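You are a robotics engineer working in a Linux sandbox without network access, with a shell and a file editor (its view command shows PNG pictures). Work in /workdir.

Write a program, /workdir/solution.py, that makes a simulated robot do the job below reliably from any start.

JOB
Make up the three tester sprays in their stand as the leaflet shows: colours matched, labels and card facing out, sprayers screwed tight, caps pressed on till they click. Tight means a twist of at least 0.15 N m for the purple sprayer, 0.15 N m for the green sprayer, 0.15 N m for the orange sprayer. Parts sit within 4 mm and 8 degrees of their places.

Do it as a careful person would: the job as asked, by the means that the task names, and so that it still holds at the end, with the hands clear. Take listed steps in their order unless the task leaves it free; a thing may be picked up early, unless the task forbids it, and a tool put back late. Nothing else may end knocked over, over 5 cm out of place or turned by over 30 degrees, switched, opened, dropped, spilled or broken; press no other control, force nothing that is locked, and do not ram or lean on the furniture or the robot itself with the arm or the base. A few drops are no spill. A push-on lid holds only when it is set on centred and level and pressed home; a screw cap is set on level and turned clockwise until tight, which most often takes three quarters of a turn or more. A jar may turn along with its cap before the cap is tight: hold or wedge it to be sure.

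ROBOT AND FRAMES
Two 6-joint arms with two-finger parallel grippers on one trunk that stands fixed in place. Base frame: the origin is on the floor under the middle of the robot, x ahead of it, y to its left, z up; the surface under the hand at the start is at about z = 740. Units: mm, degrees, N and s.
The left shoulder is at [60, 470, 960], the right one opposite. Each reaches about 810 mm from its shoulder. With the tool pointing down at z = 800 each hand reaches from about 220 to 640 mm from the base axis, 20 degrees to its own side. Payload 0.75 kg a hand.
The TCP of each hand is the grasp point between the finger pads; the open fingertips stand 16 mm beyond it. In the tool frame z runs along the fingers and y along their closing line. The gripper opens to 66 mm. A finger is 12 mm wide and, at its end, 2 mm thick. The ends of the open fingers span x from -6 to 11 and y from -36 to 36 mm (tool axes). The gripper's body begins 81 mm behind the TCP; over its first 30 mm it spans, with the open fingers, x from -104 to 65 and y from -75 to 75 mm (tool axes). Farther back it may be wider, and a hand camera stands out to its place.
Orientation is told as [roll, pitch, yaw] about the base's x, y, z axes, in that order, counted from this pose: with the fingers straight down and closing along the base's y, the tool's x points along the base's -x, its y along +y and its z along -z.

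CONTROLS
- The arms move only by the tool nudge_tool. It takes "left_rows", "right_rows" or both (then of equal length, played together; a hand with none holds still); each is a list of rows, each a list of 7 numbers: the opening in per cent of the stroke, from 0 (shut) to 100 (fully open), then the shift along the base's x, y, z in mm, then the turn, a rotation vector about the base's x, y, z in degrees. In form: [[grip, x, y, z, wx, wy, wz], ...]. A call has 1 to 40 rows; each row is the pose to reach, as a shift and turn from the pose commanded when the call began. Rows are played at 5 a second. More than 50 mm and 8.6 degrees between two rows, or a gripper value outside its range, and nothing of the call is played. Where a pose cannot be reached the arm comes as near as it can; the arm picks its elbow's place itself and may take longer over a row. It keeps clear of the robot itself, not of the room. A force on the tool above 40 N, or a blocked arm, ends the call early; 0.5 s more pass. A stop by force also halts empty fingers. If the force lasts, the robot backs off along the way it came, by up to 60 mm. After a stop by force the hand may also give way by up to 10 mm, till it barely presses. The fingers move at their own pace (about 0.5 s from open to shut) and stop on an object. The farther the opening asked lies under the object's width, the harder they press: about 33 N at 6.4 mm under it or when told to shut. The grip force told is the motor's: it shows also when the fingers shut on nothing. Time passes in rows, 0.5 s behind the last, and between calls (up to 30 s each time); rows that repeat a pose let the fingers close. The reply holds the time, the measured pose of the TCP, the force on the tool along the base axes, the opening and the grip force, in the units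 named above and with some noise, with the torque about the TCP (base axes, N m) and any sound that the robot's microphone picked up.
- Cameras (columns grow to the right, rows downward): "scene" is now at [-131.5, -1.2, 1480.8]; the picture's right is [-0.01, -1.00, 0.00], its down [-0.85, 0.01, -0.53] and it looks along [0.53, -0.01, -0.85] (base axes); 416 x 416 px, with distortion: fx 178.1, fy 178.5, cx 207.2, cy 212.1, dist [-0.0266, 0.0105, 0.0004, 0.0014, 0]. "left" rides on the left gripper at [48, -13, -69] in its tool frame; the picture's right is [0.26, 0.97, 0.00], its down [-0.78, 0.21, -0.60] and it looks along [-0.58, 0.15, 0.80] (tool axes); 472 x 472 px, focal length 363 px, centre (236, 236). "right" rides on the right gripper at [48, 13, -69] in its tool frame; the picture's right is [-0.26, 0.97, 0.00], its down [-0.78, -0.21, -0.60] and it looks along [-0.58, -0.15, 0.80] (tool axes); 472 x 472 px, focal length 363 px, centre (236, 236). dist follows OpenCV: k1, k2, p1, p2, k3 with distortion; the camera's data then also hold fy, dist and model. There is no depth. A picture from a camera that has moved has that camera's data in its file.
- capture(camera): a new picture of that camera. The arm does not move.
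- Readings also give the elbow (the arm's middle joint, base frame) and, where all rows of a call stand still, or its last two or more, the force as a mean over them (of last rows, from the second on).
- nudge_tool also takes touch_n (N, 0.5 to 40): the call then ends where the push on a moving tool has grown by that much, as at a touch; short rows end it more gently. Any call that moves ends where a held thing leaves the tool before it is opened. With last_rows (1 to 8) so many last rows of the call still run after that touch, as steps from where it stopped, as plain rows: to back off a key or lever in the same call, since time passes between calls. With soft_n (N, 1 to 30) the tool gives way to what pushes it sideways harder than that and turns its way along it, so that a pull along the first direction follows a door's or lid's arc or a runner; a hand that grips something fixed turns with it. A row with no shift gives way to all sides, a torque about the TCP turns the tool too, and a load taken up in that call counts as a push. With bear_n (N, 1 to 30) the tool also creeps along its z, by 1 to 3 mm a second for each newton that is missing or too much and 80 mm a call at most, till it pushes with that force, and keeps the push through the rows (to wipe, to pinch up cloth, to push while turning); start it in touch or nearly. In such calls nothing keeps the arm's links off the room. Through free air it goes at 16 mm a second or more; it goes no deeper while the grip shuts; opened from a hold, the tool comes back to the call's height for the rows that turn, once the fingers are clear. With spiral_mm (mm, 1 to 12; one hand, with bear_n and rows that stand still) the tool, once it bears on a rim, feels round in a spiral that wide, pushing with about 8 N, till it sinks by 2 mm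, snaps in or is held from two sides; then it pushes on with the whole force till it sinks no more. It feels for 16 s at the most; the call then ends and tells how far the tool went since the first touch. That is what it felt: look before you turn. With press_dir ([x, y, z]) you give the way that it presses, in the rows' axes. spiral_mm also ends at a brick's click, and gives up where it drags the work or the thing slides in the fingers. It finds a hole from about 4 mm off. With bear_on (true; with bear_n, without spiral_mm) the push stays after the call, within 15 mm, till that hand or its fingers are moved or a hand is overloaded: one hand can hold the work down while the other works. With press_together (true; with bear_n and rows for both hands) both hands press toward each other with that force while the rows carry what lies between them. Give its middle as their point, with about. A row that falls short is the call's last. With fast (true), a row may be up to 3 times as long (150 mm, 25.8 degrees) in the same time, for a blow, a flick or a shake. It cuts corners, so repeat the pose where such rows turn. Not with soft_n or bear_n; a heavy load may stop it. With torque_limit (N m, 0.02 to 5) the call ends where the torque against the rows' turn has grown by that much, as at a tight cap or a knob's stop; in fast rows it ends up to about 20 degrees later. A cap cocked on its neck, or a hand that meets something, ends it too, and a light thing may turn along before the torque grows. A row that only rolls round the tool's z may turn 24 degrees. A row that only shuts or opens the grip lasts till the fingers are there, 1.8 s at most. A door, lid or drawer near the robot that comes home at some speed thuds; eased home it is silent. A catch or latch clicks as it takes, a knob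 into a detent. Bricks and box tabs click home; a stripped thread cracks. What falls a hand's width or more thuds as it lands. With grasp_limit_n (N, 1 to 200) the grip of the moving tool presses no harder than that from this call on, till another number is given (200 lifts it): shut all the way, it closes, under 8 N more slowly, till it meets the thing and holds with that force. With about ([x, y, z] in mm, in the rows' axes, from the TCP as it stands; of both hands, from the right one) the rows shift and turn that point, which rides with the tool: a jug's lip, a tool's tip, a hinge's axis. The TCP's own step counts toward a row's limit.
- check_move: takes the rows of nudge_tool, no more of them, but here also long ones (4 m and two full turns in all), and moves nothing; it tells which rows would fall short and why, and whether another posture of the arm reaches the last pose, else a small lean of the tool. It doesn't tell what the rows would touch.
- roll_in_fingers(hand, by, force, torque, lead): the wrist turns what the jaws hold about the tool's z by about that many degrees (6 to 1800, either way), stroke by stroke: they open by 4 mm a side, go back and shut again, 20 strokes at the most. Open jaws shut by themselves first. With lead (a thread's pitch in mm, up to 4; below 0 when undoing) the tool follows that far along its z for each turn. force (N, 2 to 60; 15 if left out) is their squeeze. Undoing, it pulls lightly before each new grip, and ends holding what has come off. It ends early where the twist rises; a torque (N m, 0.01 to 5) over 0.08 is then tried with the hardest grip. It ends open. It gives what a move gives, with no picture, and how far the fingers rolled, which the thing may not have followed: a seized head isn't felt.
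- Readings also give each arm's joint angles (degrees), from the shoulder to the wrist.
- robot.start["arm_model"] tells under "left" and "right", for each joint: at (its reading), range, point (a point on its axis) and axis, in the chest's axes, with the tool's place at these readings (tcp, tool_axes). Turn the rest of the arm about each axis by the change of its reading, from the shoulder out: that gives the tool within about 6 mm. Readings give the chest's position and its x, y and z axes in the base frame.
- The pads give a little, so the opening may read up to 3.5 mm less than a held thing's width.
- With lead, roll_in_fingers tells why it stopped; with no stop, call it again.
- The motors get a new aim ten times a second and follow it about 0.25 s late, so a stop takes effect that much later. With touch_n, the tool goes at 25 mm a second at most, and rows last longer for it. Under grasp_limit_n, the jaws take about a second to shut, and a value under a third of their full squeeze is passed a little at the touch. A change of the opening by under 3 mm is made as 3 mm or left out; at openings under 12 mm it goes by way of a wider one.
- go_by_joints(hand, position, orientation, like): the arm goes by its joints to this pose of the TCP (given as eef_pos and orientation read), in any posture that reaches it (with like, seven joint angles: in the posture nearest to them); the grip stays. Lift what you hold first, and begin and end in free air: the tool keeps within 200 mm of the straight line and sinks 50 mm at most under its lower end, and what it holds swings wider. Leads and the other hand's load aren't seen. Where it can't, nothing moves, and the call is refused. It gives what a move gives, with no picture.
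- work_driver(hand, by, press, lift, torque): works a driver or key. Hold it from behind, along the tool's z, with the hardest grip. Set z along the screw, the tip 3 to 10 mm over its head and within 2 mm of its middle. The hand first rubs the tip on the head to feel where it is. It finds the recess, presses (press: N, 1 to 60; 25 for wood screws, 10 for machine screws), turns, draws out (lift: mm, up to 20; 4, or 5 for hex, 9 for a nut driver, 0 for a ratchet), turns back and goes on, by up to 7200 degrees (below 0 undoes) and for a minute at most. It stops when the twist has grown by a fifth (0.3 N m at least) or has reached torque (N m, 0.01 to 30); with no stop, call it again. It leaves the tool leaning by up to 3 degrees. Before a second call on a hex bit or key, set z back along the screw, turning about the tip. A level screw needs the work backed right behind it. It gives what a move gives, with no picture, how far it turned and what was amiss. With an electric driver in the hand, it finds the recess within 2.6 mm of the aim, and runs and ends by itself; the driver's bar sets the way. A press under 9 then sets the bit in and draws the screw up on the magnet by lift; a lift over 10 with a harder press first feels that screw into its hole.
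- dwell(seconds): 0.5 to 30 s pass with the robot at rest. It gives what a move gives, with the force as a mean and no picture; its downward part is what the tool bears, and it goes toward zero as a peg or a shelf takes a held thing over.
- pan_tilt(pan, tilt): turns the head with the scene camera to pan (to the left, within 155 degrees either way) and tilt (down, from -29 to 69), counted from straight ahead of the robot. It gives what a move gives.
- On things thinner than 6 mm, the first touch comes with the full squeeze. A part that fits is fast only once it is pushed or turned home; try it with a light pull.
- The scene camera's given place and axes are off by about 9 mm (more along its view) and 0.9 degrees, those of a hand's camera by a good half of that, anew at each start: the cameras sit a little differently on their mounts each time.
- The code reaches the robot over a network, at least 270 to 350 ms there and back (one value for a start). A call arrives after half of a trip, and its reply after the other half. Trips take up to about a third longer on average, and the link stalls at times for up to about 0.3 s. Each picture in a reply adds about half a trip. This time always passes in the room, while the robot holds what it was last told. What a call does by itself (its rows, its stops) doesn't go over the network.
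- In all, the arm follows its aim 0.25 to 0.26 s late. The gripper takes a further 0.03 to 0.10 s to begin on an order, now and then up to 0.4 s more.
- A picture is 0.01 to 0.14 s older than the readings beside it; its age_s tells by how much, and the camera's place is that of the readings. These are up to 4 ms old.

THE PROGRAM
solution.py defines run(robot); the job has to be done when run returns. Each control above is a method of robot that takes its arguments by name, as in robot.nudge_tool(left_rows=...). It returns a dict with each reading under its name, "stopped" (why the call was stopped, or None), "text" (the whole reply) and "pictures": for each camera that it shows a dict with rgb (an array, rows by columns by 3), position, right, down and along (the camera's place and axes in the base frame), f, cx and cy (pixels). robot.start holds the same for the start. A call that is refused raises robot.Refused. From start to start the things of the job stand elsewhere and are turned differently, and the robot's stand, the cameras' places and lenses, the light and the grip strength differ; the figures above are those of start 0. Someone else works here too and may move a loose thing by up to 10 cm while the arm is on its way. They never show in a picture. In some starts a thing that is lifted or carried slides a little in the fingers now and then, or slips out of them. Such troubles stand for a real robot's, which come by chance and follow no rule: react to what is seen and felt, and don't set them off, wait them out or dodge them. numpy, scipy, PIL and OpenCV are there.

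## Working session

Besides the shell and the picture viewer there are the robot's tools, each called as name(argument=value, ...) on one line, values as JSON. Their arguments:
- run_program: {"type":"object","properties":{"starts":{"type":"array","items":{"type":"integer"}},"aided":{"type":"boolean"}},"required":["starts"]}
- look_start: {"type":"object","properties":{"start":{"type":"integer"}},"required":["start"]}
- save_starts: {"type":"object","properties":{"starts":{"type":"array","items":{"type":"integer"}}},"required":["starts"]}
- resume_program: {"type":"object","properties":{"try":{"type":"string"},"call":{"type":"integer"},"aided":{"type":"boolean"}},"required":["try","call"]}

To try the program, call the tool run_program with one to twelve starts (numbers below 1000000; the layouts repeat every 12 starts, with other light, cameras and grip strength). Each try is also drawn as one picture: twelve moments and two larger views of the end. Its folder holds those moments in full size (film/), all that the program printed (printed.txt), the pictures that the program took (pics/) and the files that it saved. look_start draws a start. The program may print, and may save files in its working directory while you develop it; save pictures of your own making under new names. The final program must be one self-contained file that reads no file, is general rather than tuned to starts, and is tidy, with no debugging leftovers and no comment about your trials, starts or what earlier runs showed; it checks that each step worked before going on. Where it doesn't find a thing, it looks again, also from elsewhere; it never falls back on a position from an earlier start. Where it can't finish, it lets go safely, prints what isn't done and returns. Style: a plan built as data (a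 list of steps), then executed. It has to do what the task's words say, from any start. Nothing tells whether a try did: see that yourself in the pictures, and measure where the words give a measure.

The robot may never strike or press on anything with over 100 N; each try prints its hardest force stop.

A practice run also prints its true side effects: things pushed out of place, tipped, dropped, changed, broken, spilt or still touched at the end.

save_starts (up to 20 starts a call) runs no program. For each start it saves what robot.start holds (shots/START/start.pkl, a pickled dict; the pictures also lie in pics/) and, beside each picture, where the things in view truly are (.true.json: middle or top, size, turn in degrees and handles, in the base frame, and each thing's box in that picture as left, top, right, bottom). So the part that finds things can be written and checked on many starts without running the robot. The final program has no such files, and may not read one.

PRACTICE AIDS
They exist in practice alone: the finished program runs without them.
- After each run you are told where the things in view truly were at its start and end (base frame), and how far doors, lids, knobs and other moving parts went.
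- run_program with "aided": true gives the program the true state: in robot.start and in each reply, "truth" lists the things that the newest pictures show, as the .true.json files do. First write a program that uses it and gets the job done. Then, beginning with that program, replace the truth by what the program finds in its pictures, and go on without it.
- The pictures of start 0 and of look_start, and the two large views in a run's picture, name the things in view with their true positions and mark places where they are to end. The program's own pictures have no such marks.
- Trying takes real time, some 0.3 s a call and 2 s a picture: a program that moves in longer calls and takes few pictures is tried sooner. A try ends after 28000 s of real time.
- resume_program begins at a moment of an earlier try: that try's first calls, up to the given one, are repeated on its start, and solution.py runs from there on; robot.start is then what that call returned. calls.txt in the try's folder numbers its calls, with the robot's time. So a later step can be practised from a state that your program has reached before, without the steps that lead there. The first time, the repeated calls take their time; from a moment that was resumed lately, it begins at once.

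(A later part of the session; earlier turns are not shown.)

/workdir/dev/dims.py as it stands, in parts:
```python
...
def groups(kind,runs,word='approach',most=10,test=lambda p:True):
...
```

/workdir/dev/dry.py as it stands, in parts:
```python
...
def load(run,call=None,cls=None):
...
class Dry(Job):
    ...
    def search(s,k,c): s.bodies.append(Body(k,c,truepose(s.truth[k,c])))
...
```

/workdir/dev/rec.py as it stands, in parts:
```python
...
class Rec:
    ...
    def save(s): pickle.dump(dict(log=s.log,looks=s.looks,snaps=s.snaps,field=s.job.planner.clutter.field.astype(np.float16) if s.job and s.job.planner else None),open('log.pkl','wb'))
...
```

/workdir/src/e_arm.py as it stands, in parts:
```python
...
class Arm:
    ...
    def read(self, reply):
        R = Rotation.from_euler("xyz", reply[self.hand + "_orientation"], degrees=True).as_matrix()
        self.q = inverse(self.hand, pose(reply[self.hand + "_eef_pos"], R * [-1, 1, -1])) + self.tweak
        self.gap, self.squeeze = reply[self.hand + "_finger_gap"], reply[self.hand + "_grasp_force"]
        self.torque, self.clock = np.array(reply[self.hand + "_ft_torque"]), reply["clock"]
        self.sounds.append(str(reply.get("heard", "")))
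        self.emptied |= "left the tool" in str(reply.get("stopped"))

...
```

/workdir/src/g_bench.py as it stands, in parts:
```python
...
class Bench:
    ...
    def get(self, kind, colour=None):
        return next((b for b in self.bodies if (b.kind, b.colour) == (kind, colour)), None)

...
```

run_program(starts=[120,121,122,123,124,125,126,127,128,129,130,131])

```text
start 120: the program ran to its end; ended at 1940 s after 1061 calls; force stops 0; side effects: none; picture: runs/027_start120/film.png
truly, at the start (base frame, mm): lavender tester bottle middle [491.0, 128.0, 786.0], turned -134.0 degrees; purple scent cartridge middle [634.0, -178.0, 762.0], turned -17.0 degrees; lime tester bottle middle [613.0, 231.0, 786.0], turned 11.0 degrees; green scent cartridge middle [434.0, -248.0, 762.0], turned 145.0 degrees; sandal tester bottle middle [399.0, 222.0, 786.0], turned 84.0 degrees; orange scent cartridge middle [649.0, 50.0, 762.0], turned -148.0 degrees; tester card middle [449.0, -60.0, 772.0], turned -90.0 degrees; purple sprayer middle [381.0, -147.0, 756.0], turned -90.0 degrees; purple spray cap middle [428.0, 46.0, 752.0], turned -85.0 degrees; green sprayer middle [506.0, -419.0, 756.0], turned 109.0 degrees; green spray cap middle [332.0, 37.0, 752.0], turned 60.0 degrees; orange sprayer middle [481.0, -164.0, 756.0], turned -145.0 degrees; orange spray cap middle [311.0, -34.0, 752.0], turned -178.0 degrees; trial floor cleaner bottle middle [465.0, 360.0, 813.0], turned -55.0 degrees; trial bathroom cleaner bottle middle [545.0, 360.0, 813.0], turned 80.0 degrees
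truly, at the end (base frame, mm): lavender tester bottle middle [550.0, 15.0, 792.0], turned -93.0 degrees; lime tester bottle middle [550.0, -61.0, 792.0], turned -90.0 degrees; sandal tester bottle middle [550.0, -135.0, 792.0], turned -91.0 degrees; tester card middle [601.0, -59.0, 852.0], turned -90.0 degrees; purple sprayer middle [550.0, 15.0, 819.0], turned -3.0 degrees; purple spray cap middle [550.0, 15.0, 863.0], turned -37.0 degrees; green sprayer middle [550.0, -61.0, 819.0], turned -4.0 degrees; green spray cap middle [550.0, -61.0, 863.0], turned 50.0 degrees; orange sprayer middle [550.0, -135.0, 819.0], turned 8.0 degrees; orange spray cap middle [550.0, -135.0, 863.0], turned 143.0 degrees; trial floor cleaner bottle middle [465.0, 360.0, 813.0], turned -55.0 degrees; trial toilet cleaner price card middle [452.0, 492.0, 770.0], turned -90.0 degrees; trial floor cleaner price card middle [452.0, 584.0, 770.0], turned -90.0 degrees; trial bathroom cleaner bottle middle [545.0, 360.0, 813.0], turned 80.0 degrees; trial bathroom cleaner price card middle [452.0, 676.0, 770.0], turned -90.0 degrees; trial toilet cleaner bottle middle [630.0, 356.0, 815.0], turned -115.0 degrees
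The three testers are made up.

start 121: the program ran to its end; ended at 2206 s after 1169 calls; force stops 0; side effects: none; picture: runs/027_start121/film.png
truly, at the start (base frame, mm): lavender tester bottle middle [610.0, 178.0, 786.0], turned -99.0 degrees; purple scent cartridge middle [389.0, 5.0, 762.0], turned 111.0 degrees; lime tester bottle middle [452.0, 224.0, 786.0], turned -125.0 degrees; green scent cartridge middle [332.0, -119.0, 762.0], turned -30.0 degrees; sandal tester bottle middle [529.0, 141.0, 786.0], turned -134.0 degrees; orange scent cartridge middle [611.0, -398.0, 762.0], turned 72.0 degrees; tester card middle [449.0, -60.0, 772.0], turned -90.0 degrees; purple sprayer middle [641.0, -269.0, 756.0], turned 26.0 degrees; purple spray cap middle [455.0, -150.0, 752.0], turned 111.0 degrees; green sprayer middle [498.0, -386.0, 756.0], turned 143.0 degrees; green spray cap middle [685.0, 229.0, 752.0], turned -114.0 degrees; orange sprayer middle [564.0, -76.0, 783.0], turned 83.0 degrees; orange spray cap middle [444.0, -204.0, 752.0], turned -27.0 degrees; trial floor cleaner bottle middle [465.0, 360.0, 813.0], turned -55.0 degrees; trial bathroom cleaner bottle middle [545.0, 360.0, 813.0], turned 80.0 degrees
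truly, at the end (base frame, mm): lavender tester bottle middle [549.0, 14.0, 792.0], turned -90.0 degrees; lime tester bottle middle [550.0, -60.0, 792.0], turned -93.0 degrees; sandal tester bottle middle [551.0, -135.0, 792.0], turned -92.0 degrees; tester card middle [601.0, -59.0, 852.0], turned -90.0 degrees; purple sprayer middle [549.0, 14.0, 819.0], turned -23.0 degrees; purple spray cap middle [549.0, 14.0, 863.0], turned 68.0 degrees; green sprayer middle [550.0, -60.0, 819.0], turned 39.0 degrees; green spray cap middle [550.0, -60.0, 863.0], turned -178.0 degrees; orange sprayer middle [551.0, -135.0, 819.0], turned 35.0 degrees; orange spray cap middle [551.0, -135.0, 863.0], turned 8.0 degrees; trial floor cleaner bottle middle [465.0, 360.0, 813.0], turned -55.0 degrees; trial toilet cleaner price card middle [452.0, 492.0, 770.0], turned -90.0 degrees; trial floor cleaner price card middle [452.0, 584.0, 770.0], turned -90.0 degrees; trial bathroom cleaner bottle middle [545.0, 360.0, 813.0], turned 80.0 degrees; trial bathroom cleaner price card middle [452.0, 676.0, 770.0], turned -90.0 degrees; trial toilet cleaner bottle middle [630.0, 356.0, 815.0], turned -115.0 degrees
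The three testers are made up.

start 122: the program ran to its end; ended at 2101 s after 1119 calls; force stops 0; side effects: none; picture: runs/027_start122/film.png
truly, at the start (base frame, mm): lavender tester bottle middle [520.0, 157.0, 786.0], turned 71.0 degrees; purple scent cartridge middle [404.0, -148.0, 762.0], turned 154.0 degrees; lime tester bottle middle [604.0, 134.0, 786.0], turned 86.0 degrees; green scent cartridge middle [656.0, -155.0, 762.0], turned 81.0 degrees; sandal tester bottle middle [417.0, 142.0, 786.0], turned 108.0 degrees; orange scent cartridge middle [509.0, -390.0, 762.0], turned -168.0 degrees; tester card middle [449.0, -60.0, 772.0], turned -90.0 degrees; purple sprayer middle [478.0, -201.0, 756.0], turned 147.0 degrees; purple spray cap middle [360.0, -40.0, 752.0], turned 103.0 degrees; green sprayer middle [674.0, -352.0, 756.0], turned -125.0 degrees; green spray cap middle [493.0, 57.0, 752.0], turned 172.0 degrees; orange sprayer middle [359.0, -95.0, 756.0], turned 179.0 degrees; orange spray cap middle [372.0, 45.0, 752.0], turned -164.0 degrees; trial floor cleaner bottle middle [465.0, 360.0, 813.0], turned -55.0 degrees; trial bathroom cleaner bottle middle [545.0, 360.0, 813.0], turned 80.0 degrees; trial toilet cleaner bottle middle [630.0, 356.0, 815.0], turned -115.0 degrees
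truly, at the end (base frame, mm): lavender tester bottle middle [550.0, 14.0, 792.0], turned -92.0 degrees; lime tester bottle middle [550.0, -60.0, 792.0], turned -93.0 degrees; sandal tester bottle middle [549.0, -136.0, 792.0], turned -90.0 degrees; tester card middle [601.0, -60.0, 852.0], turned -90.0 degrees; purple sprayer middle [550.0, 14.0, 819.0], turned 4.0 degrees; purple spray cap middle [550.0, 14.0, 863.0], turned 93.0 degrees; green sprayer middle [550.0, -60.0, 819.0], turned 63.0 degrees; green spray cap middle [550.0, -60.0, 863.0], turned -173.0 degrees; orange sprayer middle [549.0, -136.0, 819.0], turned -31.0 degrees; orange spray cap middle [549.0, -136.0, 863.0], turned 176.0 degrees; trial floor cleaner bottle middle [465.0, 360.0, 813.0], turned -55.0 degrees; trial toilet cleaner price card middle [452.0, 492.0, 770.0], turned -90.0 degrees; trial floor cleaner price card middle [452.0, 584.0, 770.0], turned -90.0 degrees; trial bathroom cleaner bottle middle [545.0, 360.0, 813.0], turned 80.0 degrees; trial bathroom cleaner price card middle [452.0, 676.0, 770.0], turned -90.0 degrees; trial toilet cleaner bottle middle [630.0, 356.0, 815.0], turned -115.0 degrees
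The three testers are made up.

start 123: the program ran to its end; ended at 2040 s after 1087 calls; force stops 0; side effects: none; picture: runs/027_start123/film.png
truly, at the start (base frame, mm): lavender tester bottle middle [304.0, -175.0, 786.0], turned -141.0 degrees; purple scent cartridge middle [488.0, 48.0, 762.0], turned -64.0 degrees; lime tester bottle middle [603.0, 8.0, 786.0], turned 102.0 degrees; green scent cartridge middle [620.0, -269.0, 762.0], turned -64.0 degrees; sandal tester bottle middle [326.0, -46.0, 786.0], turned 67.0 degrees; orange scent cartridge middle [301.0, -273.0, 762.0], turned -111.0 degrees; tester card middle [399.0, -110.0, 772.0], turned -90.0 degrees; purple sprayer middle [416.0, -230.0, 756.0], turned -16.0 degrees; purple spray cap middle [579.0, 101.0, 752.0], turned 89.0 degrees; green sprayer middle [666.0, -175.0, 776.0], turned 136.0 degrees; green spray cap middle [405.0, 25.0, 752.0], turned 118.0 degrees; orange sprayer middle [601.0, -142.0, 756.0], turned 153.0 degrees; orange spray cap middle [395.0, 112.0, 752.0], turned 129.0 degrees; trial floor cleaner bottle middle [415.0, 310.0, 813.0], turned -55.0 degrees; trial bathroom cleaner bottle middle [495.0, 310.0, 813.0], turned 80.0 degrees; trial toilet cleaner bottle middle [580.0, 306.0, 815.0], turned -115.0 degrees
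truly, at the end (base frame, mm): lavender tester bottle middle [500.0, -35.0, 792.0], turned -93.0 degrees; lime tester bottle middle [501.0, -109.0, 792.0], turned -92.0 degrees; sandal tester bottle middle [500.0, -185.0, 792.0], turned -93.0 degrees; tester card middle [551.0, -109.0, 852.0], turned -90.0 degrees; purple sprayer middle [500.0, -35.0, 819.0], turned -45.0 degrees; purple spray cap middle [500.0, -35.0, 863.0], turned 72.0 degrees; green sprayer middle [501.0, -109.0, 819.0], turned 51.0 degrees; green spray cap middle [501.0, -109.0, 863.0], turned 110.0 degrees; orange sprayer middle [500.0, -185.0, 819.0], turned 61.0 degrees; orange spray cap middle [500.0, -185.0, 863.0], turned 143.0 degrees; trial toilet cleaner price card middle [402.0, 442.0, 770.0], turned -90.0 degrees; trial floor cleaner price card middle [402.0, 534.0, 770.0], turned -90.0 degrees; trial floor cleaner bottle middle [415.0, 310.0, 813.0], turned -55.0 degrees; trial bathroom cleaner price card middle [402.0, 626.0, 770.0], turned -90.0 degrees; trial bathroom cleaner bottle middle [495.0, 310.0, 813.0], turned 80.0 degrees; trial disinfectant price card middle [403.0, 718.0, 770.0], turned -90.0 degrees
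The three testers are made up.

start 124: the program ran to its end; ended at 2039 s after 1034 calls; force stops 0; side effects: none; picture: runs/027_start124/film.png
truly, at the start (base frame, mm): lavender tester bottle middle [473.0, 133.0, 786.0], turned -168.0 degrees; purple scent cartridge middle [319.0, -49.0, 762.0], turned -128.0 degrees; lime tester bottle middle [694.0, 225.0, 786.0], turned -108.0 degrees; green scent cartridge middle [600.0, -317.0, 762.0], turned 22.0 degrees; sandal tester bottle middle [581.0, 72.0, 786.0], turned 106.0 degrees; orange scent cartridge middle [572.0, -197.0, 749.0], turned -97.0 degrees; tester card middle [399.0, -60.0, 772.0], turned -90.0 degrees; purple sprayer middle [399.0, -155.0, 756.0], turned -2.0 degrees; purple spray cap middle [326.0, 43.0, 752.0], turned -103.0 degrees; green sprayer middle [518.0, -206.0, 760.0], turned -37.0 degrees; green spray cap middle [461.0, 225.0, 752.0], turned 156.0 degrees; orange sprayer middle [484.0, -23.0, 781.0], turned 90.0 degrees; orange spray cap middle [514.0, 242.0, 752.0], turned 163.0 degrees; trial floor cleaner bottle middle [415.0, 360.0, 813.0], turned -55.0 degrees; trial bathroom cleaner bottle middle [495.0, 360.0, 813.0], turned 80.0 degrees; trial toilet cleaner bottle middle [580.0, 356.0, 815.0], turned -115.0 degrees
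truly, at the end (base frame, mm): lavender tester bottle middle [500.0, 15.0, 792.0], turned -91.0 degrees; lime tester bottle middle [500.0, -60.0, 792.0], turned -93.0 degrees; sandal tester bottle middle [500.0, -135.0, 792.0], turned -93.0 degrees; tester card middle [551.0, -59.0, 852.0], turned -90.0 degrees; purple sprayer middle [500.0, 15.0, 819.0], turned -36.0 degrees; purple spray cap middle [499.0, 15.0, 863.0], turned -88.0 degrees; green sprayer middle [500.0, -60.0, 819.0], turned 28.0 degrees; green spray cap middle [500.0, -60.0, 863.0], turned 79.0 degrees; orange sprayer middle [500.0, -135.0, 819.0], turned -95.0 degrees; orange spray cap middle [500.0, -135.0, 863.0], turned 87.0 degrees; trial floor cleaner bottle middle [415.0, 360.0, 813.0], turned -55.0 degrees; trial toilet cleaner price card middle [402.0, 492.0, 770.0], turned -90.0 degrees; trial floor cleaner price card middle [402.0, 584.0, 770.0], turned -90.0 degrees; trial bathroom cleaner bottle middle [495.0, 360.0, 813.0], turned 80.0 degrees; trial bathroom cleaner price card middle [402.0, 676.0, 770.0], turned -90.0 degrees; trial toilet cleaner bottle middle [580.0, 356.0, 815.0], turned -115.0 degrees
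The three testers are made up.

start 125: the program ran to its end; ended at 2335 s after 1181 calls; force stops 0; side effects: none; picture: runs/027_start125/film.png
truly, at the start (base frame, mm): lavender tester bottle middle [360.0, -48.0, 786.0], turned 97.0 degrees; purple scent cartridge middle [450.0, -151.0, 762.0], turned 91.0 degrees; lime tester bottle middle [683.0, 261.0, 786.0], turned -129.0 degrees; green scent cartridge middle [580.0, -204.0, 749.0], turned 166.0 degrees; sandal tester bottle middle [512.0, 101.0, 786.0], turned -86.0 degrees; orange scent cartridge middle [612.0, 92.0, 762.0], turned -60.0 degrees; tester card middle [449.0, -60.0, 772.0], turned -90.0 degrees; purple sprayer middle [354.0, -219.0, 756.0], turned 32.0 degrees; purple spray cap middle [545.0, 186.0, 752.0], turned 142.0 degrees; green sprayer middle [586.0, -352.0, 793.0], turned 170.0 degrees; green spray cap middle [482.0, 229.0, 752.0], turned 112.0 degrees; orange sprayer middle [381.0, -333.0, 756.0], turned -56.0 degrees; orange spray cap middle [459.0, 128.0, 752.0], turned -179.0 degrees; trial floor cleaner bottle middle [465.0, 360.0, 813.0], turned -55.0 degrees; trial bathroom cleaner bottle middle [545.0, 360.0, 813.0], turned 80.0 degrees; trial toilet cleaner bottle middle [630.0, 356.0, 815.0], turned -115.0 degrees
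truly, at the end (base frame, mm): lavender tester bottle middle [550.0, 14.0, 792.0], turned -92.0 degrees; lime tester bottle middle [550.0, -61.0, 792.0], turned -91.0 degrees; sandal tester bottle middle [550.0, -135.0, 792.0], turned -93.0 degrees; tester card middle [601.0, -59.0, 852.0], turned -90.0 degrees; purple sprayer middle [550.0, 14.0, 819.0], turned 7.0 degrees; purple spray cap middle [550.0, 14.0, 863.0], turned 169.0 degrees; green sprayer middle [550.0, -61.0, 819.0], turned 65.0 degrees; green spray cap middle [550.0, -61.0, 863.0], turned 65.0 degrees; orange sprayer middle [550.0, -135.0, 819.0], turned 71.0 degrees; orange spray cap middle [550.0, -135.0, 863.0], turned -168.0 degrees; trial floor cleaner bottle middle [465.0, 360.0, 813.0], turned -55.0 degrees; trial toilet cleaner price card middle [452.0, 492.0, 770.0], turned -90.0 degrees; trial floor cleaner price card middle [452.0, 584.0, 770.0], turned -90.0 degrees; trial bathroom cleaner bottle middle [545.0, 360.0, 813.0], turned 80.0 degrees; trial bathroom cleaner price card middle [452.0, 676.0, 770.0], turned -90.0 degrees; trial toilet cleaner bottle middle [630.0, 356.0, 815.0], turned -116.0 degrees
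Setback: the left arm stopped in row 5 (left hand): the held thing left the tool; the commanded pose is now the measured one.
Setback: the right arm stopped in row 12 (right hand): the held thing left the tool; the commanded pose is now the measured one.
The three testers are made up.

start 126: the program ran to its end; ended at 2139 s after 1064 calls; force stops 0; side effects: none; picture: runs/027_start126/film.png
truly, at the start (base frame, mm): lavender tester bottle middle [381.0, 191.0, 786.0], turned 25.0 degrees; purple scent cartridge middle [585.0, -221.0, 762.0], turned 88.0 degrees; lime tester bottle middle [762.0, 279.0, 786.0], turned 96.0 degrees; green scent cartridge middle [498.0, -126.0, 762.0], turned 38.0 degrees; sandal tester bottle middle [530.0, 172.0, 786.0], turned -146.0 degrees; orange scent cartridge middle [416.0, -163.0, 762.0], turned 42.0 degrees; tester card middle [449.0, -60.0, 772.0], turned -90.0 degrees; purple sprayer middle [650.0, -117.0, 756.0], turned -90.0 degrees; purple spray cap middle [424.0, 72.0, 752.0], turned 37.0 degrees; green sprayer middle [408.0, -320.0, 756.0], turned -102.0 degrees; green spray cap middle [353.0, -99.0, 752.0], turned -156.0 degrees; orange sprayer middle [348.0, -41.0, 756.0], turned -8.0 degrees; orange spray cap middle [478.0, 258.0, 752.0], turned 7.0 degrees; trial floor cleaner bottle middle [465.0, 360.0, 813.0], turned -55.0 degrees
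truly, at the end (base frame, mm): lavender tester bottle middle [550.0, 15.0, 792.0], turned -92.0 degrees; lime tester bottle middle [549.0, -61.0, 792.0], turned -91.0 degrees; sandal tester bottle middle [550.0, -135.0, 792.0], turned -91.0 degrees; tester card middle [601.0, -60.0, 852.0], turned -90.0 degrees; purple sprayer middle [550.0, 15.0, 819.0], turned -22.0 degrees; purple spray cap middle [550.0, 15.0, 863.0], turned -8.0 degrees; green sprayer middle [549.0, -61.0, 819.0], turned -13.0 degrees; green spray cap middle [549.0, -61.0, 863.0], turned -102.0 degrees; orange sprayer middle [550.0, -135.0, 819.0], turned -7.0 degrees; orange spray cap middle [550.0, -135.0, 863.0], turned 36.0 degrees; trial floor cleaner bottle middle [465.0, 360.0, 813.0], turned -55.0 degrees; trial toilet cleaner price card middle [452.0, 492.0, 770.0], turned -90.0 degrees; trial floor cleaner price card middle [452.0, 584.0, 770.0], turned -90.0 degrees; trial bathroom cleaner bottle middle [545.0, 360.0, 813.0], turned 80.0 degrees; trial bathroom cleaner price card middle [452.0, 676.0, 770.0], turned -90.0 degrees; trial toilet cleaner bottle middle [630.0, 356.0, 815.0], turned -115.0 degrees
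The three testers are made up.

start 127: the program ran to its end; ended at 2185 s after 1128 calls; force stops 0; side effects: none; picture: runs/027_start127/film.png
truly, at the start (base frame, mm): lavender tester bottle middle [369.0, 46.0, 786.0], turned -32.0 degrees; purple scent cartridge middle [394.0, -192.0, 762.0], turned 143.0 degrees; lime tester bottle middle [639.0, -9.0, 786.0], turned 17.0 degrees; green scent cartridge middle [476.0, -400.0, 762.0], turned -148.0 degrees; sandal tester bottle middle [528.0, 124.0, 786.0], turned -5.0 degrees; orange scent cartridge middle [659.0, -439.0, 762.0], turned -54.0 degrees; tester card middle [449.0, -60.0, 772.0], turned -90.0 degrees; purple sprayer middle [391.0, -367.0, 756.0], turned 91.0 degrees; purple spray cap middle [508.0, 260.0, 752.0], turned 11.0 degrees; green sprayer middle [306.0, -221.0, 756.0], turned -42.0 degrees; green spray cap middle [498.0, -157.0, 752.0], turned 163.0 degrees; orange sprayer middle [442.0, -301.0, 756.0], turned -78.0 degrees; orange spray cap middle [658.0, 222.0, 752.0], turned 68.0 degrees; trial floor cleaner bottle middle [465.0, 360.0, 813.0], turned -55.0 degrees
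truly, at the end (base frame, mm): lavender tester bottle middle [550.0, 15.0, 792.0], turned -93.0 degrees; lime tester bottle middle [550.0, -60.0, 792.0], turned -90.0 degrees; sandal tester bottle middle [550.0, -134.0, 792.0], turned -92.0 degrees; tester card middle [601.0, -60.0, 852.0], turned -90.0 degrees; purple sprayer middle [550.0, 15.0, 819.0], turned -1.0 degrees; purple spray cap middle [550.0, 15.0, 863.0], turned -65.0 degrees; green sprayer middle [550.0, -60.0, 819.0], turned -13.0 degrees; green spray cap middle [550.0, -60.0, 863.0], turned -131.0 degrees; orange sprayer middle [550.0, -134.0, 819.0], turned 71.0 degrees; orange spray cap middle [550.0, -134.0, 863.0], turned -37.0 degrees; trial floor cleaner bottle middle [465.0, 360.0, 813.0], turned -55.0 degrees; trial toilet cleaner price card middle [452.0, 492.0, 770.0], turned -90.0 degrees; trial floor cleaner price card middle [452.0, 584.0, 770.0], turned -90.0 degrees; trial bathroom cleaner bottle middle [545.0, 360.0, 813.0], turned 80.0 degrees; trial bathroom cleaner price card middle [452.0, 676.0, 770.0], turned -90.0 degrees; trial toilet cleaner bottle middle [630.0, 356.0, 815.0], turned -115.0 degrees
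Setback: the fingers do not get to the orange sprayer.
The three testers are made up.

start 128: the program ran to its end; ended at 2062 s after 1050 calls; force stops 0; side effects: none; picture: runs/027_start128/film.png
truly, at the start (base frame, mm): lavender tester bottle middle [444.0, 36.0, 786.0], turned 50.0 degrees; purple scent cartridge middle [595.0, -115.0, 762.0], turned 96.0 degrees; lime tester bottle middle [677.0, 45.0, 786.0], turned -15.0 degrees; green scent cartridge middle [386.0, -333.0, 762.0], turned 26.0 degrees; sandal tester bottle middle [562.0, 97.0, 786.0], turned -100.0 degrees; orange scent cartridge middle [444.0, -255.0, 762.0], turned 127.0 degrees; tester card middle [399.0, -210.0, 772.0], turned -90.0 degrees; purple sprayer middle [590.0, -373.0, 756.0], turned -13.0 degrees; purple spray cap middle [278.0, -222.0, 752.0], turned -167.0 degrees; green sprayer middle [582.0, -330.0, 756.0], turned -18.0 degrees; green spray cap middle [359.0, -104.0, 752.0], turned 67.0 degrees; orange sprayer middle [478.0, -351.0, 756.0], turned -28.0 degrees; orange spray cap middle [291.0, -150.0, 752.0], turned 0.0 degrees; trial floor cleaner bottle middle [415.0, 210.0, 813.0], turned -55.0 degrees; trial bathroom cleaner bottle middle [495.0, 210.0, 813.0], turned 80.0 degrees; trial toilet cleaner bottle middle [580.0, 206.0, 815.0], turned -115.0 degrees
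truly, at the end (base frame, mm): lavender tester bottle middle [500.0, -135.0, 792.0], turned -93.0 degrees; lime tester bottle middle [500.0, -210.0, 792.0], turned -92.0 degrees; sandal tester bottle middle [500.0, -284.0, 792.0], turned -91.0 degrees; tester card middle [550.0, -210.0, 852.0], turned -90.0 degrees; purple sprayer middle [500.0, -135.0, 819.0], turned -56.0 degrees; purple spray cap middle [500.0, -135.0, 863.0], turned -169.0 degrees; green sprayer middle [500.0, -210.0, 819.0], turned -39.0 degrees; green spray cap middle [500.0, -210.0, 863.0], turned 37.0 degrees; orange sprayer middle [500.0, -284.0, 819.0], turned 64.0 degrees; orange spray cap middle [500.0, -284.0, 863.0], turned -53.0 degrees; trial floor cleaner price card middle [402.0, 434.0, 770.0], turned -90.0 degrees; trial bathroom cleaner price card middle [402.0, 526.0, 770.0], turned -90.0 degrees; trial toilet cleaner price card middle [402.0, 342.0, 770.0], turned -90.0 degrees; trial disinfectant price card middle [404.0, 618.0, 770.0], turned -90.0 degrees; trial floor cleaner bottle middle [415.0, 210.0, 813.0], turned -55.0 degrees; trial disinfectant bottle middle [410.0, 745.0, 806.0], turned 40.0 degrees
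Setback: the right arm fell short.
The three testers are made up.

start 129: the program ran to its end; ended at 2098 s after 1058 calls; force stops 0; side effects: none; picture: runs/027_start129/film.png
truly, at the start (base frame, mm): lavender tester bottle middle [321.0, 213.0, 786.0], turned 33.0 degrees; purple scent cartridge middle [526.0, -186.0, 749.0], turned 96.0 degrees; lime tester bottle middle [624.0, 130.0, 786.0], turned 51.0 degrees; green scent cartridge middle [489.0, -122.0, 762.0], turned -174.0 degrees; sandal tester bottle middle [347.0, 46.0, 786.0], turned 126.0 degrees; orange scent cartridge middle [401.0, -280.0, 762.0], turned 113.0 degrees; tester card middle [449.0, -60.0, 772.0], turned -90.0 degrees; purple sprayer middle [642.0, -176.0, 756.0], turned -68.0 degrees; purple spray cap middle [518.0, 187.0, 752.0], turned -179.0 degrees; green sprayer middle [408.0, -145.0, 756.0], turned 67.0 degrees; green spray cap middle [511.0, 132.0, 752.0], turned -11.0 degrees; orange sprayer middle [677.0, -332.0, 756.0], turned -147.0 degrees; orange spray cap middle [448.0, 52.0, 752.0], turned -131.0 degrees; trial floor cleaner bottle middle [465.0, 360.0, 813.0], turned -55.0 degrees; trial bathroom cleaner bottle middle [545.0, 360.0, 813.0], turned 80.0 degrees
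truly, at the end (base frame, mm): lavender tester bottle middle [550.0, 15.0, 792.0], turned -93.0 degrees; lime tester bottle middle [549.0, -59.0, 792.0], turned -91.0 degrees; sandal tester bottle middle [550.0, -135.0, 792.0], turned -92.0 degrees; tester card middle [601.0, -58.0, 852.0], turned -90.0 degrees; purple sprayer middle [550.0, 15.0, 819.0], turned -50.0 degrees; purple spray cap middle [550.0, 15.0, 863.0], turned 135.0 degrees; green sprayer middle [549.0, -59.0, 819.0], turned -21.0 degrees; green spray cap middle [549.0, -59.0, 863.0], turned -30.0 degrees; orange sprayer middle [550.0, -135.0, 819.0], turned -8.0 degrees; orange spray cap middle [550.0, -135.0, 863.0], turned -164.0 degrees; trial floor cleaner bottle middle [465.0, 360.0, 813.0], turned -55.0 degrees; trial toilet cleaner price card middle [452.0, 492.0, 770.0], turned -90.0 degrees; trial floor cleaner price card middle [452.0, 584.0, 770.0], turned -90.0 degrees; trial bathroom cleaner bottle middle [545.0, 360.0, 813.0], turned 80.0 degrees; trial bathroom cleaner price card middle [452.0, 676.0, 770.0], turned -90.0 degrees; trial toilet cleaner bottle middle [630.0, 356.0, 815.0], turned -115.0 degrees
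Setback: the left arm stopped in row 7 (left hand): the held thing left the tool; the commanded pose is now the measured one.
The three testers are made up.

start 130: the program ran to its end; ended at 2181 s after 1062 calls; force stops 0; side effects: none; picture: runs/027_start130/film.png
truly, at the start (base frame, mm): lavender tester bottle middle [517.0, 216.0, 786.0], turned -34.0 degrees; purple scent cartridge middle [588.0, -397.0, 762.0], turned -92.0 degrees; lime tester bottle middle [506.0, 123.0, 786.0], turned 4.0 degrees; green scent cartridge middle [426.0, -418.0, 762.0], turned 90.0 degrees; sandal tester bottle middle [327.0, 126.0, 786.0], turned -37.0 degrees; orange scent cartridge middle [476.0, -374.0, 762.0], turned -113.0 degrees; tester card middle [399.0, -60.0, 772.0], turned -90.0 degrees; purple sprayer middle [486.0, -194.0, 756.0], turned 175.0 degrees; purple spray cap middle [439.0, -114.0, 752.0], turned 145.0 degrees; green sprayer middle [391.0, -268.0, 756.0], turned -79.0 degrees; green spray cap middle [342.0, 16.0, 752.0], turned -104.0 degrees; orange sprayer middle [304.0, -180.0, 756.0], turned -178.0 degrees; orange spray cap middle [391.0, 211.0, 752.0], turned -177.0 degrees; trial floor cleaner bottle middle [415.0, 360.0, 813.0], turned -55.0 degrees; trial bathroom cleaner bottle middle [495.0, 360.0, 813.0], turned 80.0 degrees; tester leaflet middle [714.0, -3.0, 873.0], turned -102.0 degrees
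truly, at the end (base frame, mm): lavender tester bottle middle [500.0, 15.0, 792.0], turned -93.0 degrees; lime tester bottle middle [499.0, -61.0, 792.0], turned -90.0 degrees; sandal tester bottle middle [500.0, -135.0, 792.0], turned -91.0 degrees; tester card middle [551.0, -61.0, 852.0], turned -90.0 degrees; purple sprayer middle [500.0, 15.0, 819.0], turned 7.0 degrees; purple spray cap middle [500.0, 15.0, 863.0], turned -142.0 degrees; green sprayer middle [499.0, -61.0, 819.0], turned -50.0 degrees; green spray cap middle [499.0, -61.0, 863.0], turned -120.0 degrees; orange sprayer middle [500.0, -135.0, 819.0], turned 2.0 degrees; orange spray cap middle [500.0, -135.0, 863.0], turned 91.0 degrees; trial floor cleaner bottle middle [415.0, 360.0, 813.0], turned -55.0 degrees; trial toilet cleaner price card middle [402.0, 492.0, 770.0], turned -90.0 degrees; trial floor cleaner price card middle [402.0, 584.0, 770.0], turned -90.0 degrees; trial bathroom cleaner bottle middle [495.0, 360.0, 813.0], turned 80.0 degrees; trial bathroom cleaner price card middle [402.0, 676.0, 770.0], turned -90.0 degrees; trial toilet cleaner bottle middle [580.0, 356.0, 815.0], turned -115.0 degrees
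The three testers are made up.

start 131: the program ran to its end; ended at 2148 s after 1125 calls; force stops 0; side effects: none; picture: runs/027_start131/film.png
truly, at the start (base frame, mm): lavender tester bottle middle [501.0, 169.0, 786.0], turned -169.0 degrees; purple scent cartridge middle [613.0, -364.0, 762.0], turned 170.0 degrees; lime tester bottle middle [544.0, 102.0, 786.0], turned -78.0 degrees; green scent cartridge middle [368.0, -270.0, 762.0], turned -115.0 degrees; sandal tester bottle middle [362.0, 68.0, 786.0], turned -142.0 degrees; orange scent cartridge middle [608.0, -169.0, 762.0], turned 3.0 degrees; tester card middle [399.0, -160.0, 772.0], turned -90.0 degrees; purple sprayer middle [482.0, -547.0, 756.0], turned 0.0 degrees; purple spray cap middle [553.0, 3.0, 752.0], turned -148.0 degrees; green sprayer middle [515.0, -316.0, 759.0], turned -112.0 degrees; orange sprayer middle [280.0, -175.0, 756.0], turned 78.0 degrees; orange spray cap middle [612.0, 142.0, 752.0], turned -108.0 degrees; trial floor cleaner bottle middle [415.0, 260.0, 813.0], turned -55.0 degrees; trial bathroom cleaner bottle middle [495.0, 260.0, 813.0], turned 80.0 degrees; trial toilet cleaner bottle middle [580.0, 256.0, 815.0], turned -115.0 degrees; trial toilet cleaner price card middle [402.0, 392.0, 770.0], turned -90.0 degrees
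truly, at the end (base frame, mm): lavender tester bottle middle [500.0, -85.0, 792.0], turned -93.0 degrees; lime tester bottle middle [501.0, -160.0, 792.0], turned -91.0 degrees; sandal tester bottle middle [501.0, -235.0, 792.0], turned -91.0 degrees; tester card middle [551.0, -159.0, 852.0], turned -90.0 degrees; purple sprayer middle [500.0, -85.0, 819.0], turned -34.0 degrees; purple spray cap middle [500.0, -85.0, 863.0], turned -162.0 degrees; green sprayer middle [501.0, -160.0, 819.0], turned -122.0 degrees; green spray cap middle [501.0, -160.0, 863.0], turned -6.0 degrees; orange sprayer middle [501.0, -235.0, 819.0], turned -15.0 degrees; orange spray cap middle [501.0, -235.0, 863.0], turned 117.0 degrees; trial floor cleaner price card middle [402.0, 484.0, 770.0], turned -90.0 degrees; trial toilet cleaner price card middle [402.0, 392.0, 770.0], turned -90.0 degrees; trial bathroom cleaner price card middle [402.0, 576.0, 770.0], turned -90.0 degrees; trial floor cleaner bottle middle [415.0, 260.0, 813.0], turned -55.0 degrees; trial disinfectant price card middle [404.0, 668.0, 770.0], turned -90.0 degrees; trial bathroom cleaner bottle middle [495.0, 260.0, 813.0], turned 80.0 degrees
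The three testers are made up.
```

View /workdir/runs/027_start125/film.png

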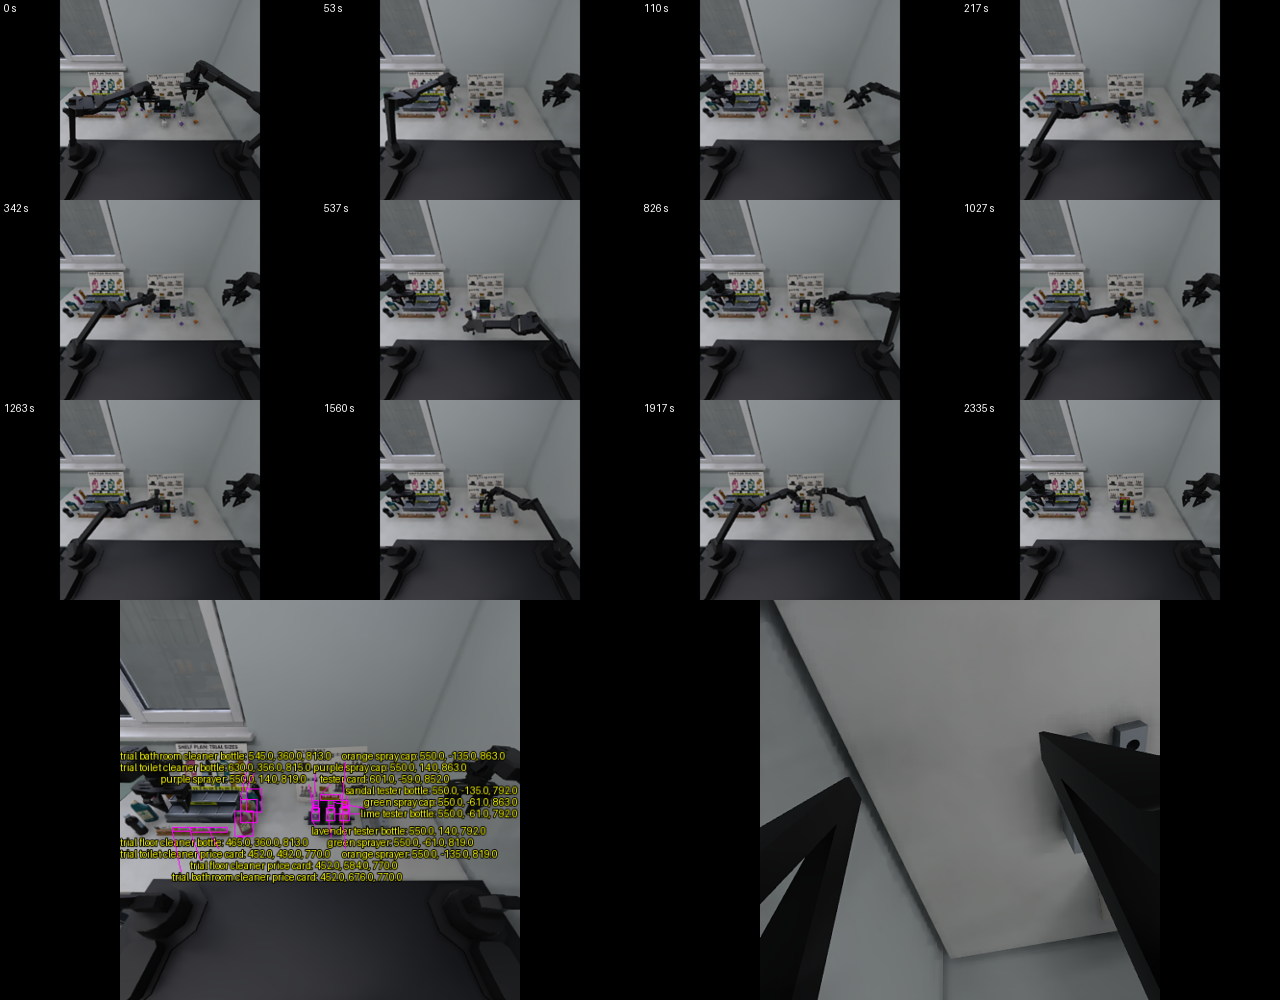

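```bash
cd /workdir; ls runs/027_start125 runs/027_start125/film; sed -n '1,3p;700,704p' runs/027_start125/calls.txt | cut -c1-250; ls runs/027_start125/pics | tail -4
```

```text
runs/027_start125:
calls.txt
film
film.png
pics
printed.txt
solution.py

runs/027_start125/film:
00_0s.png
01_53s.png
02_110s.png
03_217s.png
04_342s.png
05_537s.png
06_826s.png
07_1027s.png
08_1263s.png
09_1560s.png
10_1917s.png
11_2335s.png
1 1.9 s go_by_joints
2 3.9 s go_by_joints
3 7.0 s nudge_tool
700 1394.9 s capture
701 1397.4 s nudge_tool
702 1398.7 s nudge_tool
703 1399.9 s nudge_tool
704 1401.2 s nudge_tool
928_right.json
928_right.png
930_right.json
930_right.png
```

```bash
cd /workdir && cat > dev/ends.py <<'EOF'
import sys,glob,os,json,numpy as np
from PIL import Image,ImageDraw
run=sys.argv[1];back=int(sys.argv[2]) if len(sys.argv)>2 else 2
ds=sorted(glob.glob(f'/workdir/runs/{run}_start*'));S=330
M=Image.new('RGB',(4*S,S*((len(ds)+3)//4)))
for i,d in enumerate(ds):
    fs=sorted(glob.glob(d+'/pics/*.png'),key=lambda f:int(os.path.basename(f).split('_')[0]));f=fs[-back]
    j=json.load(open(f[:-4]+'.json'));up=np.array([0,0,1.]);a=np.degrees(np.arctan2(np.dot(j['right'],up),-np.dot(j['down'],up)))
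    im=Image.open(f).convert('RGB').rotate(a,Image.BICUBIC).resize((S,S));ImageDraw.Draw(im).text((3,3),d.split('start')[1],fill='yellow');M.paste(im,(i%4*S,i//4*S))
M.save('/workdir/m.png')
EOF
python3 dev/ends.py 027 2
```

```text
(no output)
```

View /workdir/m.png

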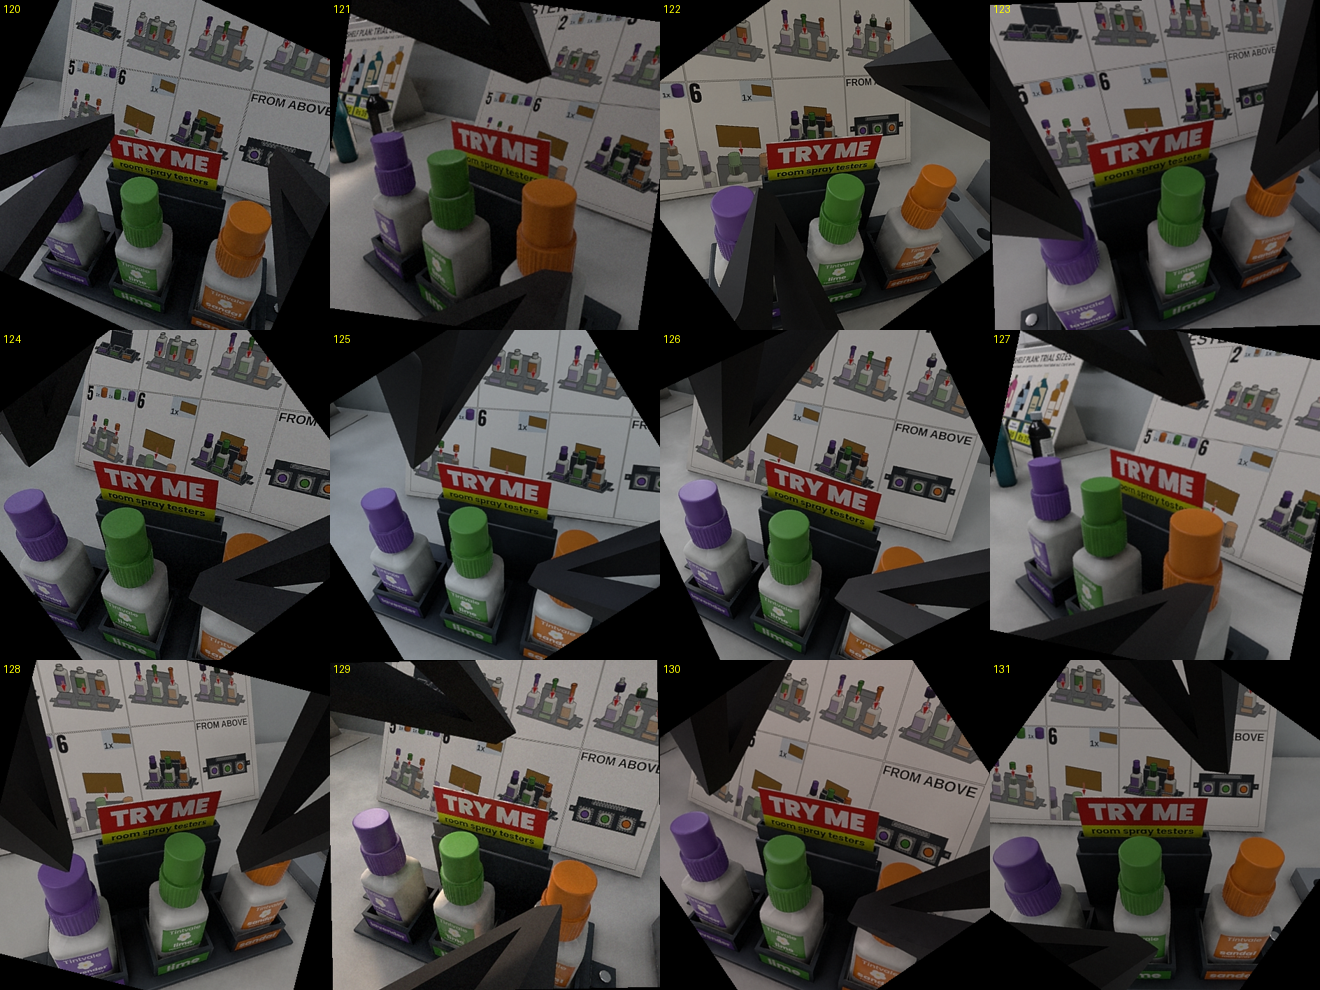

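```bash
cd /workdir && python3 - <<'EOF'
import re,glob,numpy as np
rows=[]
for f in sorted(glob.glob('runs/026_start*/out.txt')):
    L=open(f).read().split('\n')
    for i,l in enumerate(L):
        m=re.search(r'tight (\w+) sprayer hand=(\w+) lean=([\d.]+) n=(\d+) base=([-\d.]+) last=\[(.*?)\]',l)
        if m:
            firms=[re.search(r'k=(\d+).*stopped=(\w+) twist=([-\d.]+) true=.* y(-?\d+)',x).groups() for x in L[max(i-6,0):i] if '] firm' in x]
            tw=[float(x[2]) for x in firms]
            rows.append((max(tw)-float(m[5]),float(m[5]),tw[-1],tw[-2],int(firms[-1][3])-int(firms[-2][3]),int(firms[-1][0])*5,f[14:17],m[1]))
rows.sort()
print(len(rows));print('max twist - base: min %.2f median %.2f max %.2f'%(rows[0][0],rows[len(rows)//2][0],rows[-1][0]))
for r in rows[:8]: print('excess %.2f base %.2f last %.2f prev %.2f  true turn in last grip %d of %d'%r[:6],r[6:])
print('true turn in last grip',sorted((r[4]+180)%360-180 for r in rows))
EOF
grep -c "heard snap" runs/026_start*/out.txt | cut -d: -f2 | tr '\n' ' '; grep -h "heard" runs/026_start*/out.txt | sed 's/.*heard/heard/' | sort | uniq -c
```

```text
36
max twist - base: min 0.23 median 0.39 max 0.56
excess 0.23 base 0.06 last 0.27 prev 0.29  true turn in last grip -2 of 20 ('117', 'orange')
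excess 0.26 base 0.06 last 0.27 prev 0.32  true turn in last grip 0 of 10 ('117', 'green')
excess 0.28 base 0.05 last 0.33 prev 0.28  true turn in last grip 0 of 20 ('113', 'green')
excess 0.28 base 0.05 last 0.33 prev 0.33  true turn in last grip -1 of 20 ('113', 'purple')
excess 0.29 base 0.05 last 0.29 prev 0.34  true turn in last grip -2 of 10 ('114', 'green')
excess 0.29 base 0.05 last 0.30 prev 0.34  true turn in last grip 0 of 10 ('118', 'purple')
excess 0.29 base 0.05 last 0.34 prev 0.29  true turn in last grip -1 of 20 ('113', 'orange')
excess 0.30 base 0.06 last 0.36 prev 0.27  true turn in last grip -2 of 10 ('115', 'green')
true turn in last grip [-6, -6, -4, -4, -4, -3, -2, -2, -2, -2, -2, -2, -1, -1, -1, -1, -1, -1, -1, -1, -1, -1, 0, 0, 0, 0, 0, 0, 0, 0, 0, 0, 0, 0, 0, 1]
3 3 3 3 3 3 3 3 3 3 3 3      36 heard snap
```

```bash
cd /workdir && for f in runs/0{17,19,20,25,26}_start*/out.txt; do awk -v F="${f:5:12}" '/\] route /{n++; last=$3" "$4} /left the tool/&&/stopped:/{printf "%s lift#%d %s | ", F, n, last} /\] lost /&&!/gap=-/{ } END{}' $f; done; echo; for r in 017 019 020 025 026; do echo -n "$r: "; ls -d runs/${r}_start* | wc -l; done; grep -h "\] lost" runs/0{19,20,25,26}_start*/out.txt | cut -c1-110
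```

```text
020_start88/ lift#9 orange cartridge | 020_start93/ lift#9 green sprayer | 025_start102 lift#2 bottle cost=inf | 025_start102 lift#13 orange sprayer | 025_start102 lift#20 card cost=9.28 | 025_start104 lift#17 orange sprayer | 025_start97/ lift#3 green bottle | 025_start97/ lift#6 green bottle | 
017: 3
019: 12
020: 12
025: 12
026: 12
[81] lost orange sprayer score=0.08 gap=0.00 TRUE mine-[ 30.1 -68.7   4.6] tilt 90/89.8 yaw 30
[142] lost green bottle score=0.17 gap=0.00 TRUE mine-[ 12.5 -86.1  75.7] tilt 90/2.6 yaw 82/-128
[166] lost green bottle score=0.34 gap=0.00 TRUE mine-[-14.7 -99.3 107.5] tilt 90/9.5 yaw -6/-0
[195] lost orange bottle score=0.11 gap=0.00 TRUE mine-[  75.5 -104.3  113.3] tilt 90/2.4 yaw 50/-66
[180] lost orange bottle score=0.22 gap=0.70 TRUE mine-[-82.8  69.4  85.1] tilt 90/23.8 yaw -7/129
[110] lost bottle score=0.25 gap=0.00
[514] lost orange cartridge score=0.07 gap=0.00 TRUE mine-[ 4.6 -0.7 94.8] tilt 85/6.3 yaw 173
[515] lost green sprayer score=0.16 gap=0.00 TRUE mine-[16.4 -7.8 48.4] tilt 114/91.0 yaw 145
[119] lost bottle score=0.15 gap=0.00
[637] lost orange sprayer score=0.17 gap=0.00 TRUE mine-[27.  12.2 -2.1] tilt 90/90.2 yaw 27
[951] lost orange sprayer score=0.21 gap=0.00 TRUE mine-[-34.4  -7.  122.3] tilt 90/85.8 yaw -94
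[144] lost green bottle score=0.35 gap=0.00 TRUE mine-[-10.6  -1.6  46. ] tilt 0/0.8 yaw -145/-127
[249] lost green bottle score=0.25 gap=0.00 TRUE mine-[ 52.   -6.4 146.9] tilt 90/2.8 yaw 2/-138
```

```bash
cd /workdir && grep -n "card" runs/025_start102/out.txt | cut -c1-200 | head -12; python3 - <<'EOF'
import pickle
D=pickle.load(open('/workdir/runs/025_start102/log.pkl','rb'))
last=None
for i,e in enumerate(D['log']):
    for t in e[2].get('truth') or []:
        if t['name']=='tester card':
            k=(tuple(t['centre']),t['tilt'],round(t['yaw']))
            if last is None or max(abs(a-b) for a,b in zip(k[0],last[0]))>3: print(i,k);last=k
print(list(D['snaps'])[-8:])
EOF
```

```text
1:[64] card card merit=2.02
256:[1216] route card cost=9.28 hand=right lean=50.00 to=[606.3 -62.4 823. ]
257:[1222] approach card score=0.63 latest=0.39 n=38 moved=[-0.3 -0.1  0.1  0.1 -0.1  0.3] TRUE mine-[ 4.6 -2.1  1.4] tilt 2/0.5 yaw -90/-90
258:[1229] measure card k=0 score=0.76 both=0 moved=[-0.3  0.  -0.1 -0.1 -0.3  0.1] shift=[0. 0. 0.] gap=0.80 TRUE mine-[ 4.7 -2.9  0.2] tilt 1/0.7 yaw -90/-90
261:[1232] measure card k=0 score=0.27 both=0 moved=[-0.1 -1.2  0.2  1.8  0.1  1. ] shift=[0. 0. 0.] gap=0.00 TRUE mine-[ 56.5  -5.3 202.3] tilt 83/3.7 yaw -90/-84
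262:[1238] measure card k=1 score=0.39 both=[0.39, 0.6] moved=[ 1.2  1.1 11.4  0.5  0.   0.4] shift=[0.4 1.  0.9] gap=0.00 TRUE mine-[-39.9  -4.6  62.7] tilt 83/0.6 yaw -90/-90
263:[1244] measure card k=0 score=0.54 both=[0.42, 0.67] moved=[ 2.9  1.4  2.7 -0.3  0.6 -0.9] shift=[0.4 1.3 1.1] gap=0.00 TRUE mine-[-41.4  -9.8  49.7] tilt 83/1.0 yaw -90/-90
268:[1254] measure card k=1 score=0.57 both=[0.48, 0.75] moved=[ 2.6  4.8  2.8 -3.4  0.  -4.3] shift=[0.  1.5 1.3] gap=0.00 TRUE mine-[-39.7 -10.2  25.5] tilt 83/5.4 yaw -90/-90
269:[1254] seated card miss=[ 4.2  3.1 -3.4] TRUE mine-[-39.7 -10.2  25.5] tilt 83/5.4 yaw -90/-90
270:[1257] measure card k=0 score=0.40 both=[0.33, 0.61] moved=[-0.9 -1.3 -1.2  1.1 -2.6  0.5] shift=[-0.   2.2  0. ] gap=0.00 TRUE mine-[-38.7  -9.1  52.9] tilt 83/4.9 yaw -90/-90
271:[1263] measure card k=0 score=0.45 both=[0.35, 0.64] moved=[ 4.2 -0.1  0.9  1.2  0.2  1. ] shift=[0.6 1.4 0.5] gap=0.00 TRUE mine-[-38.6 -10.1  53.3] tilt 83/0.8 yaw -90/-90
276:[1270] measure card k=1 score=0.56 both=[0.46, 0.76] moved=[ 1.2  4.9  1.7 -3.2  0.1 -4.1] shift=[ 0.2 -0.   0.7] gap=0.00 TRUE mine-[-38.9 -11.7  24.5] tilt 83/5.3 yaw -90/-90
0 ((449.0, -60.0, 772.0), 2, -90)
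1228 ((450.0, -59.0, 819.0), 1, -90)
1230 ((496.0, -47.0, 744.0), 83, -90)
['1111 click cap 0', '1119 recovered', '1196 click cap 2', '1204 recovered', '1208 recovered', '1212 recovered', '1216 recovered', '1375 recovered']
```

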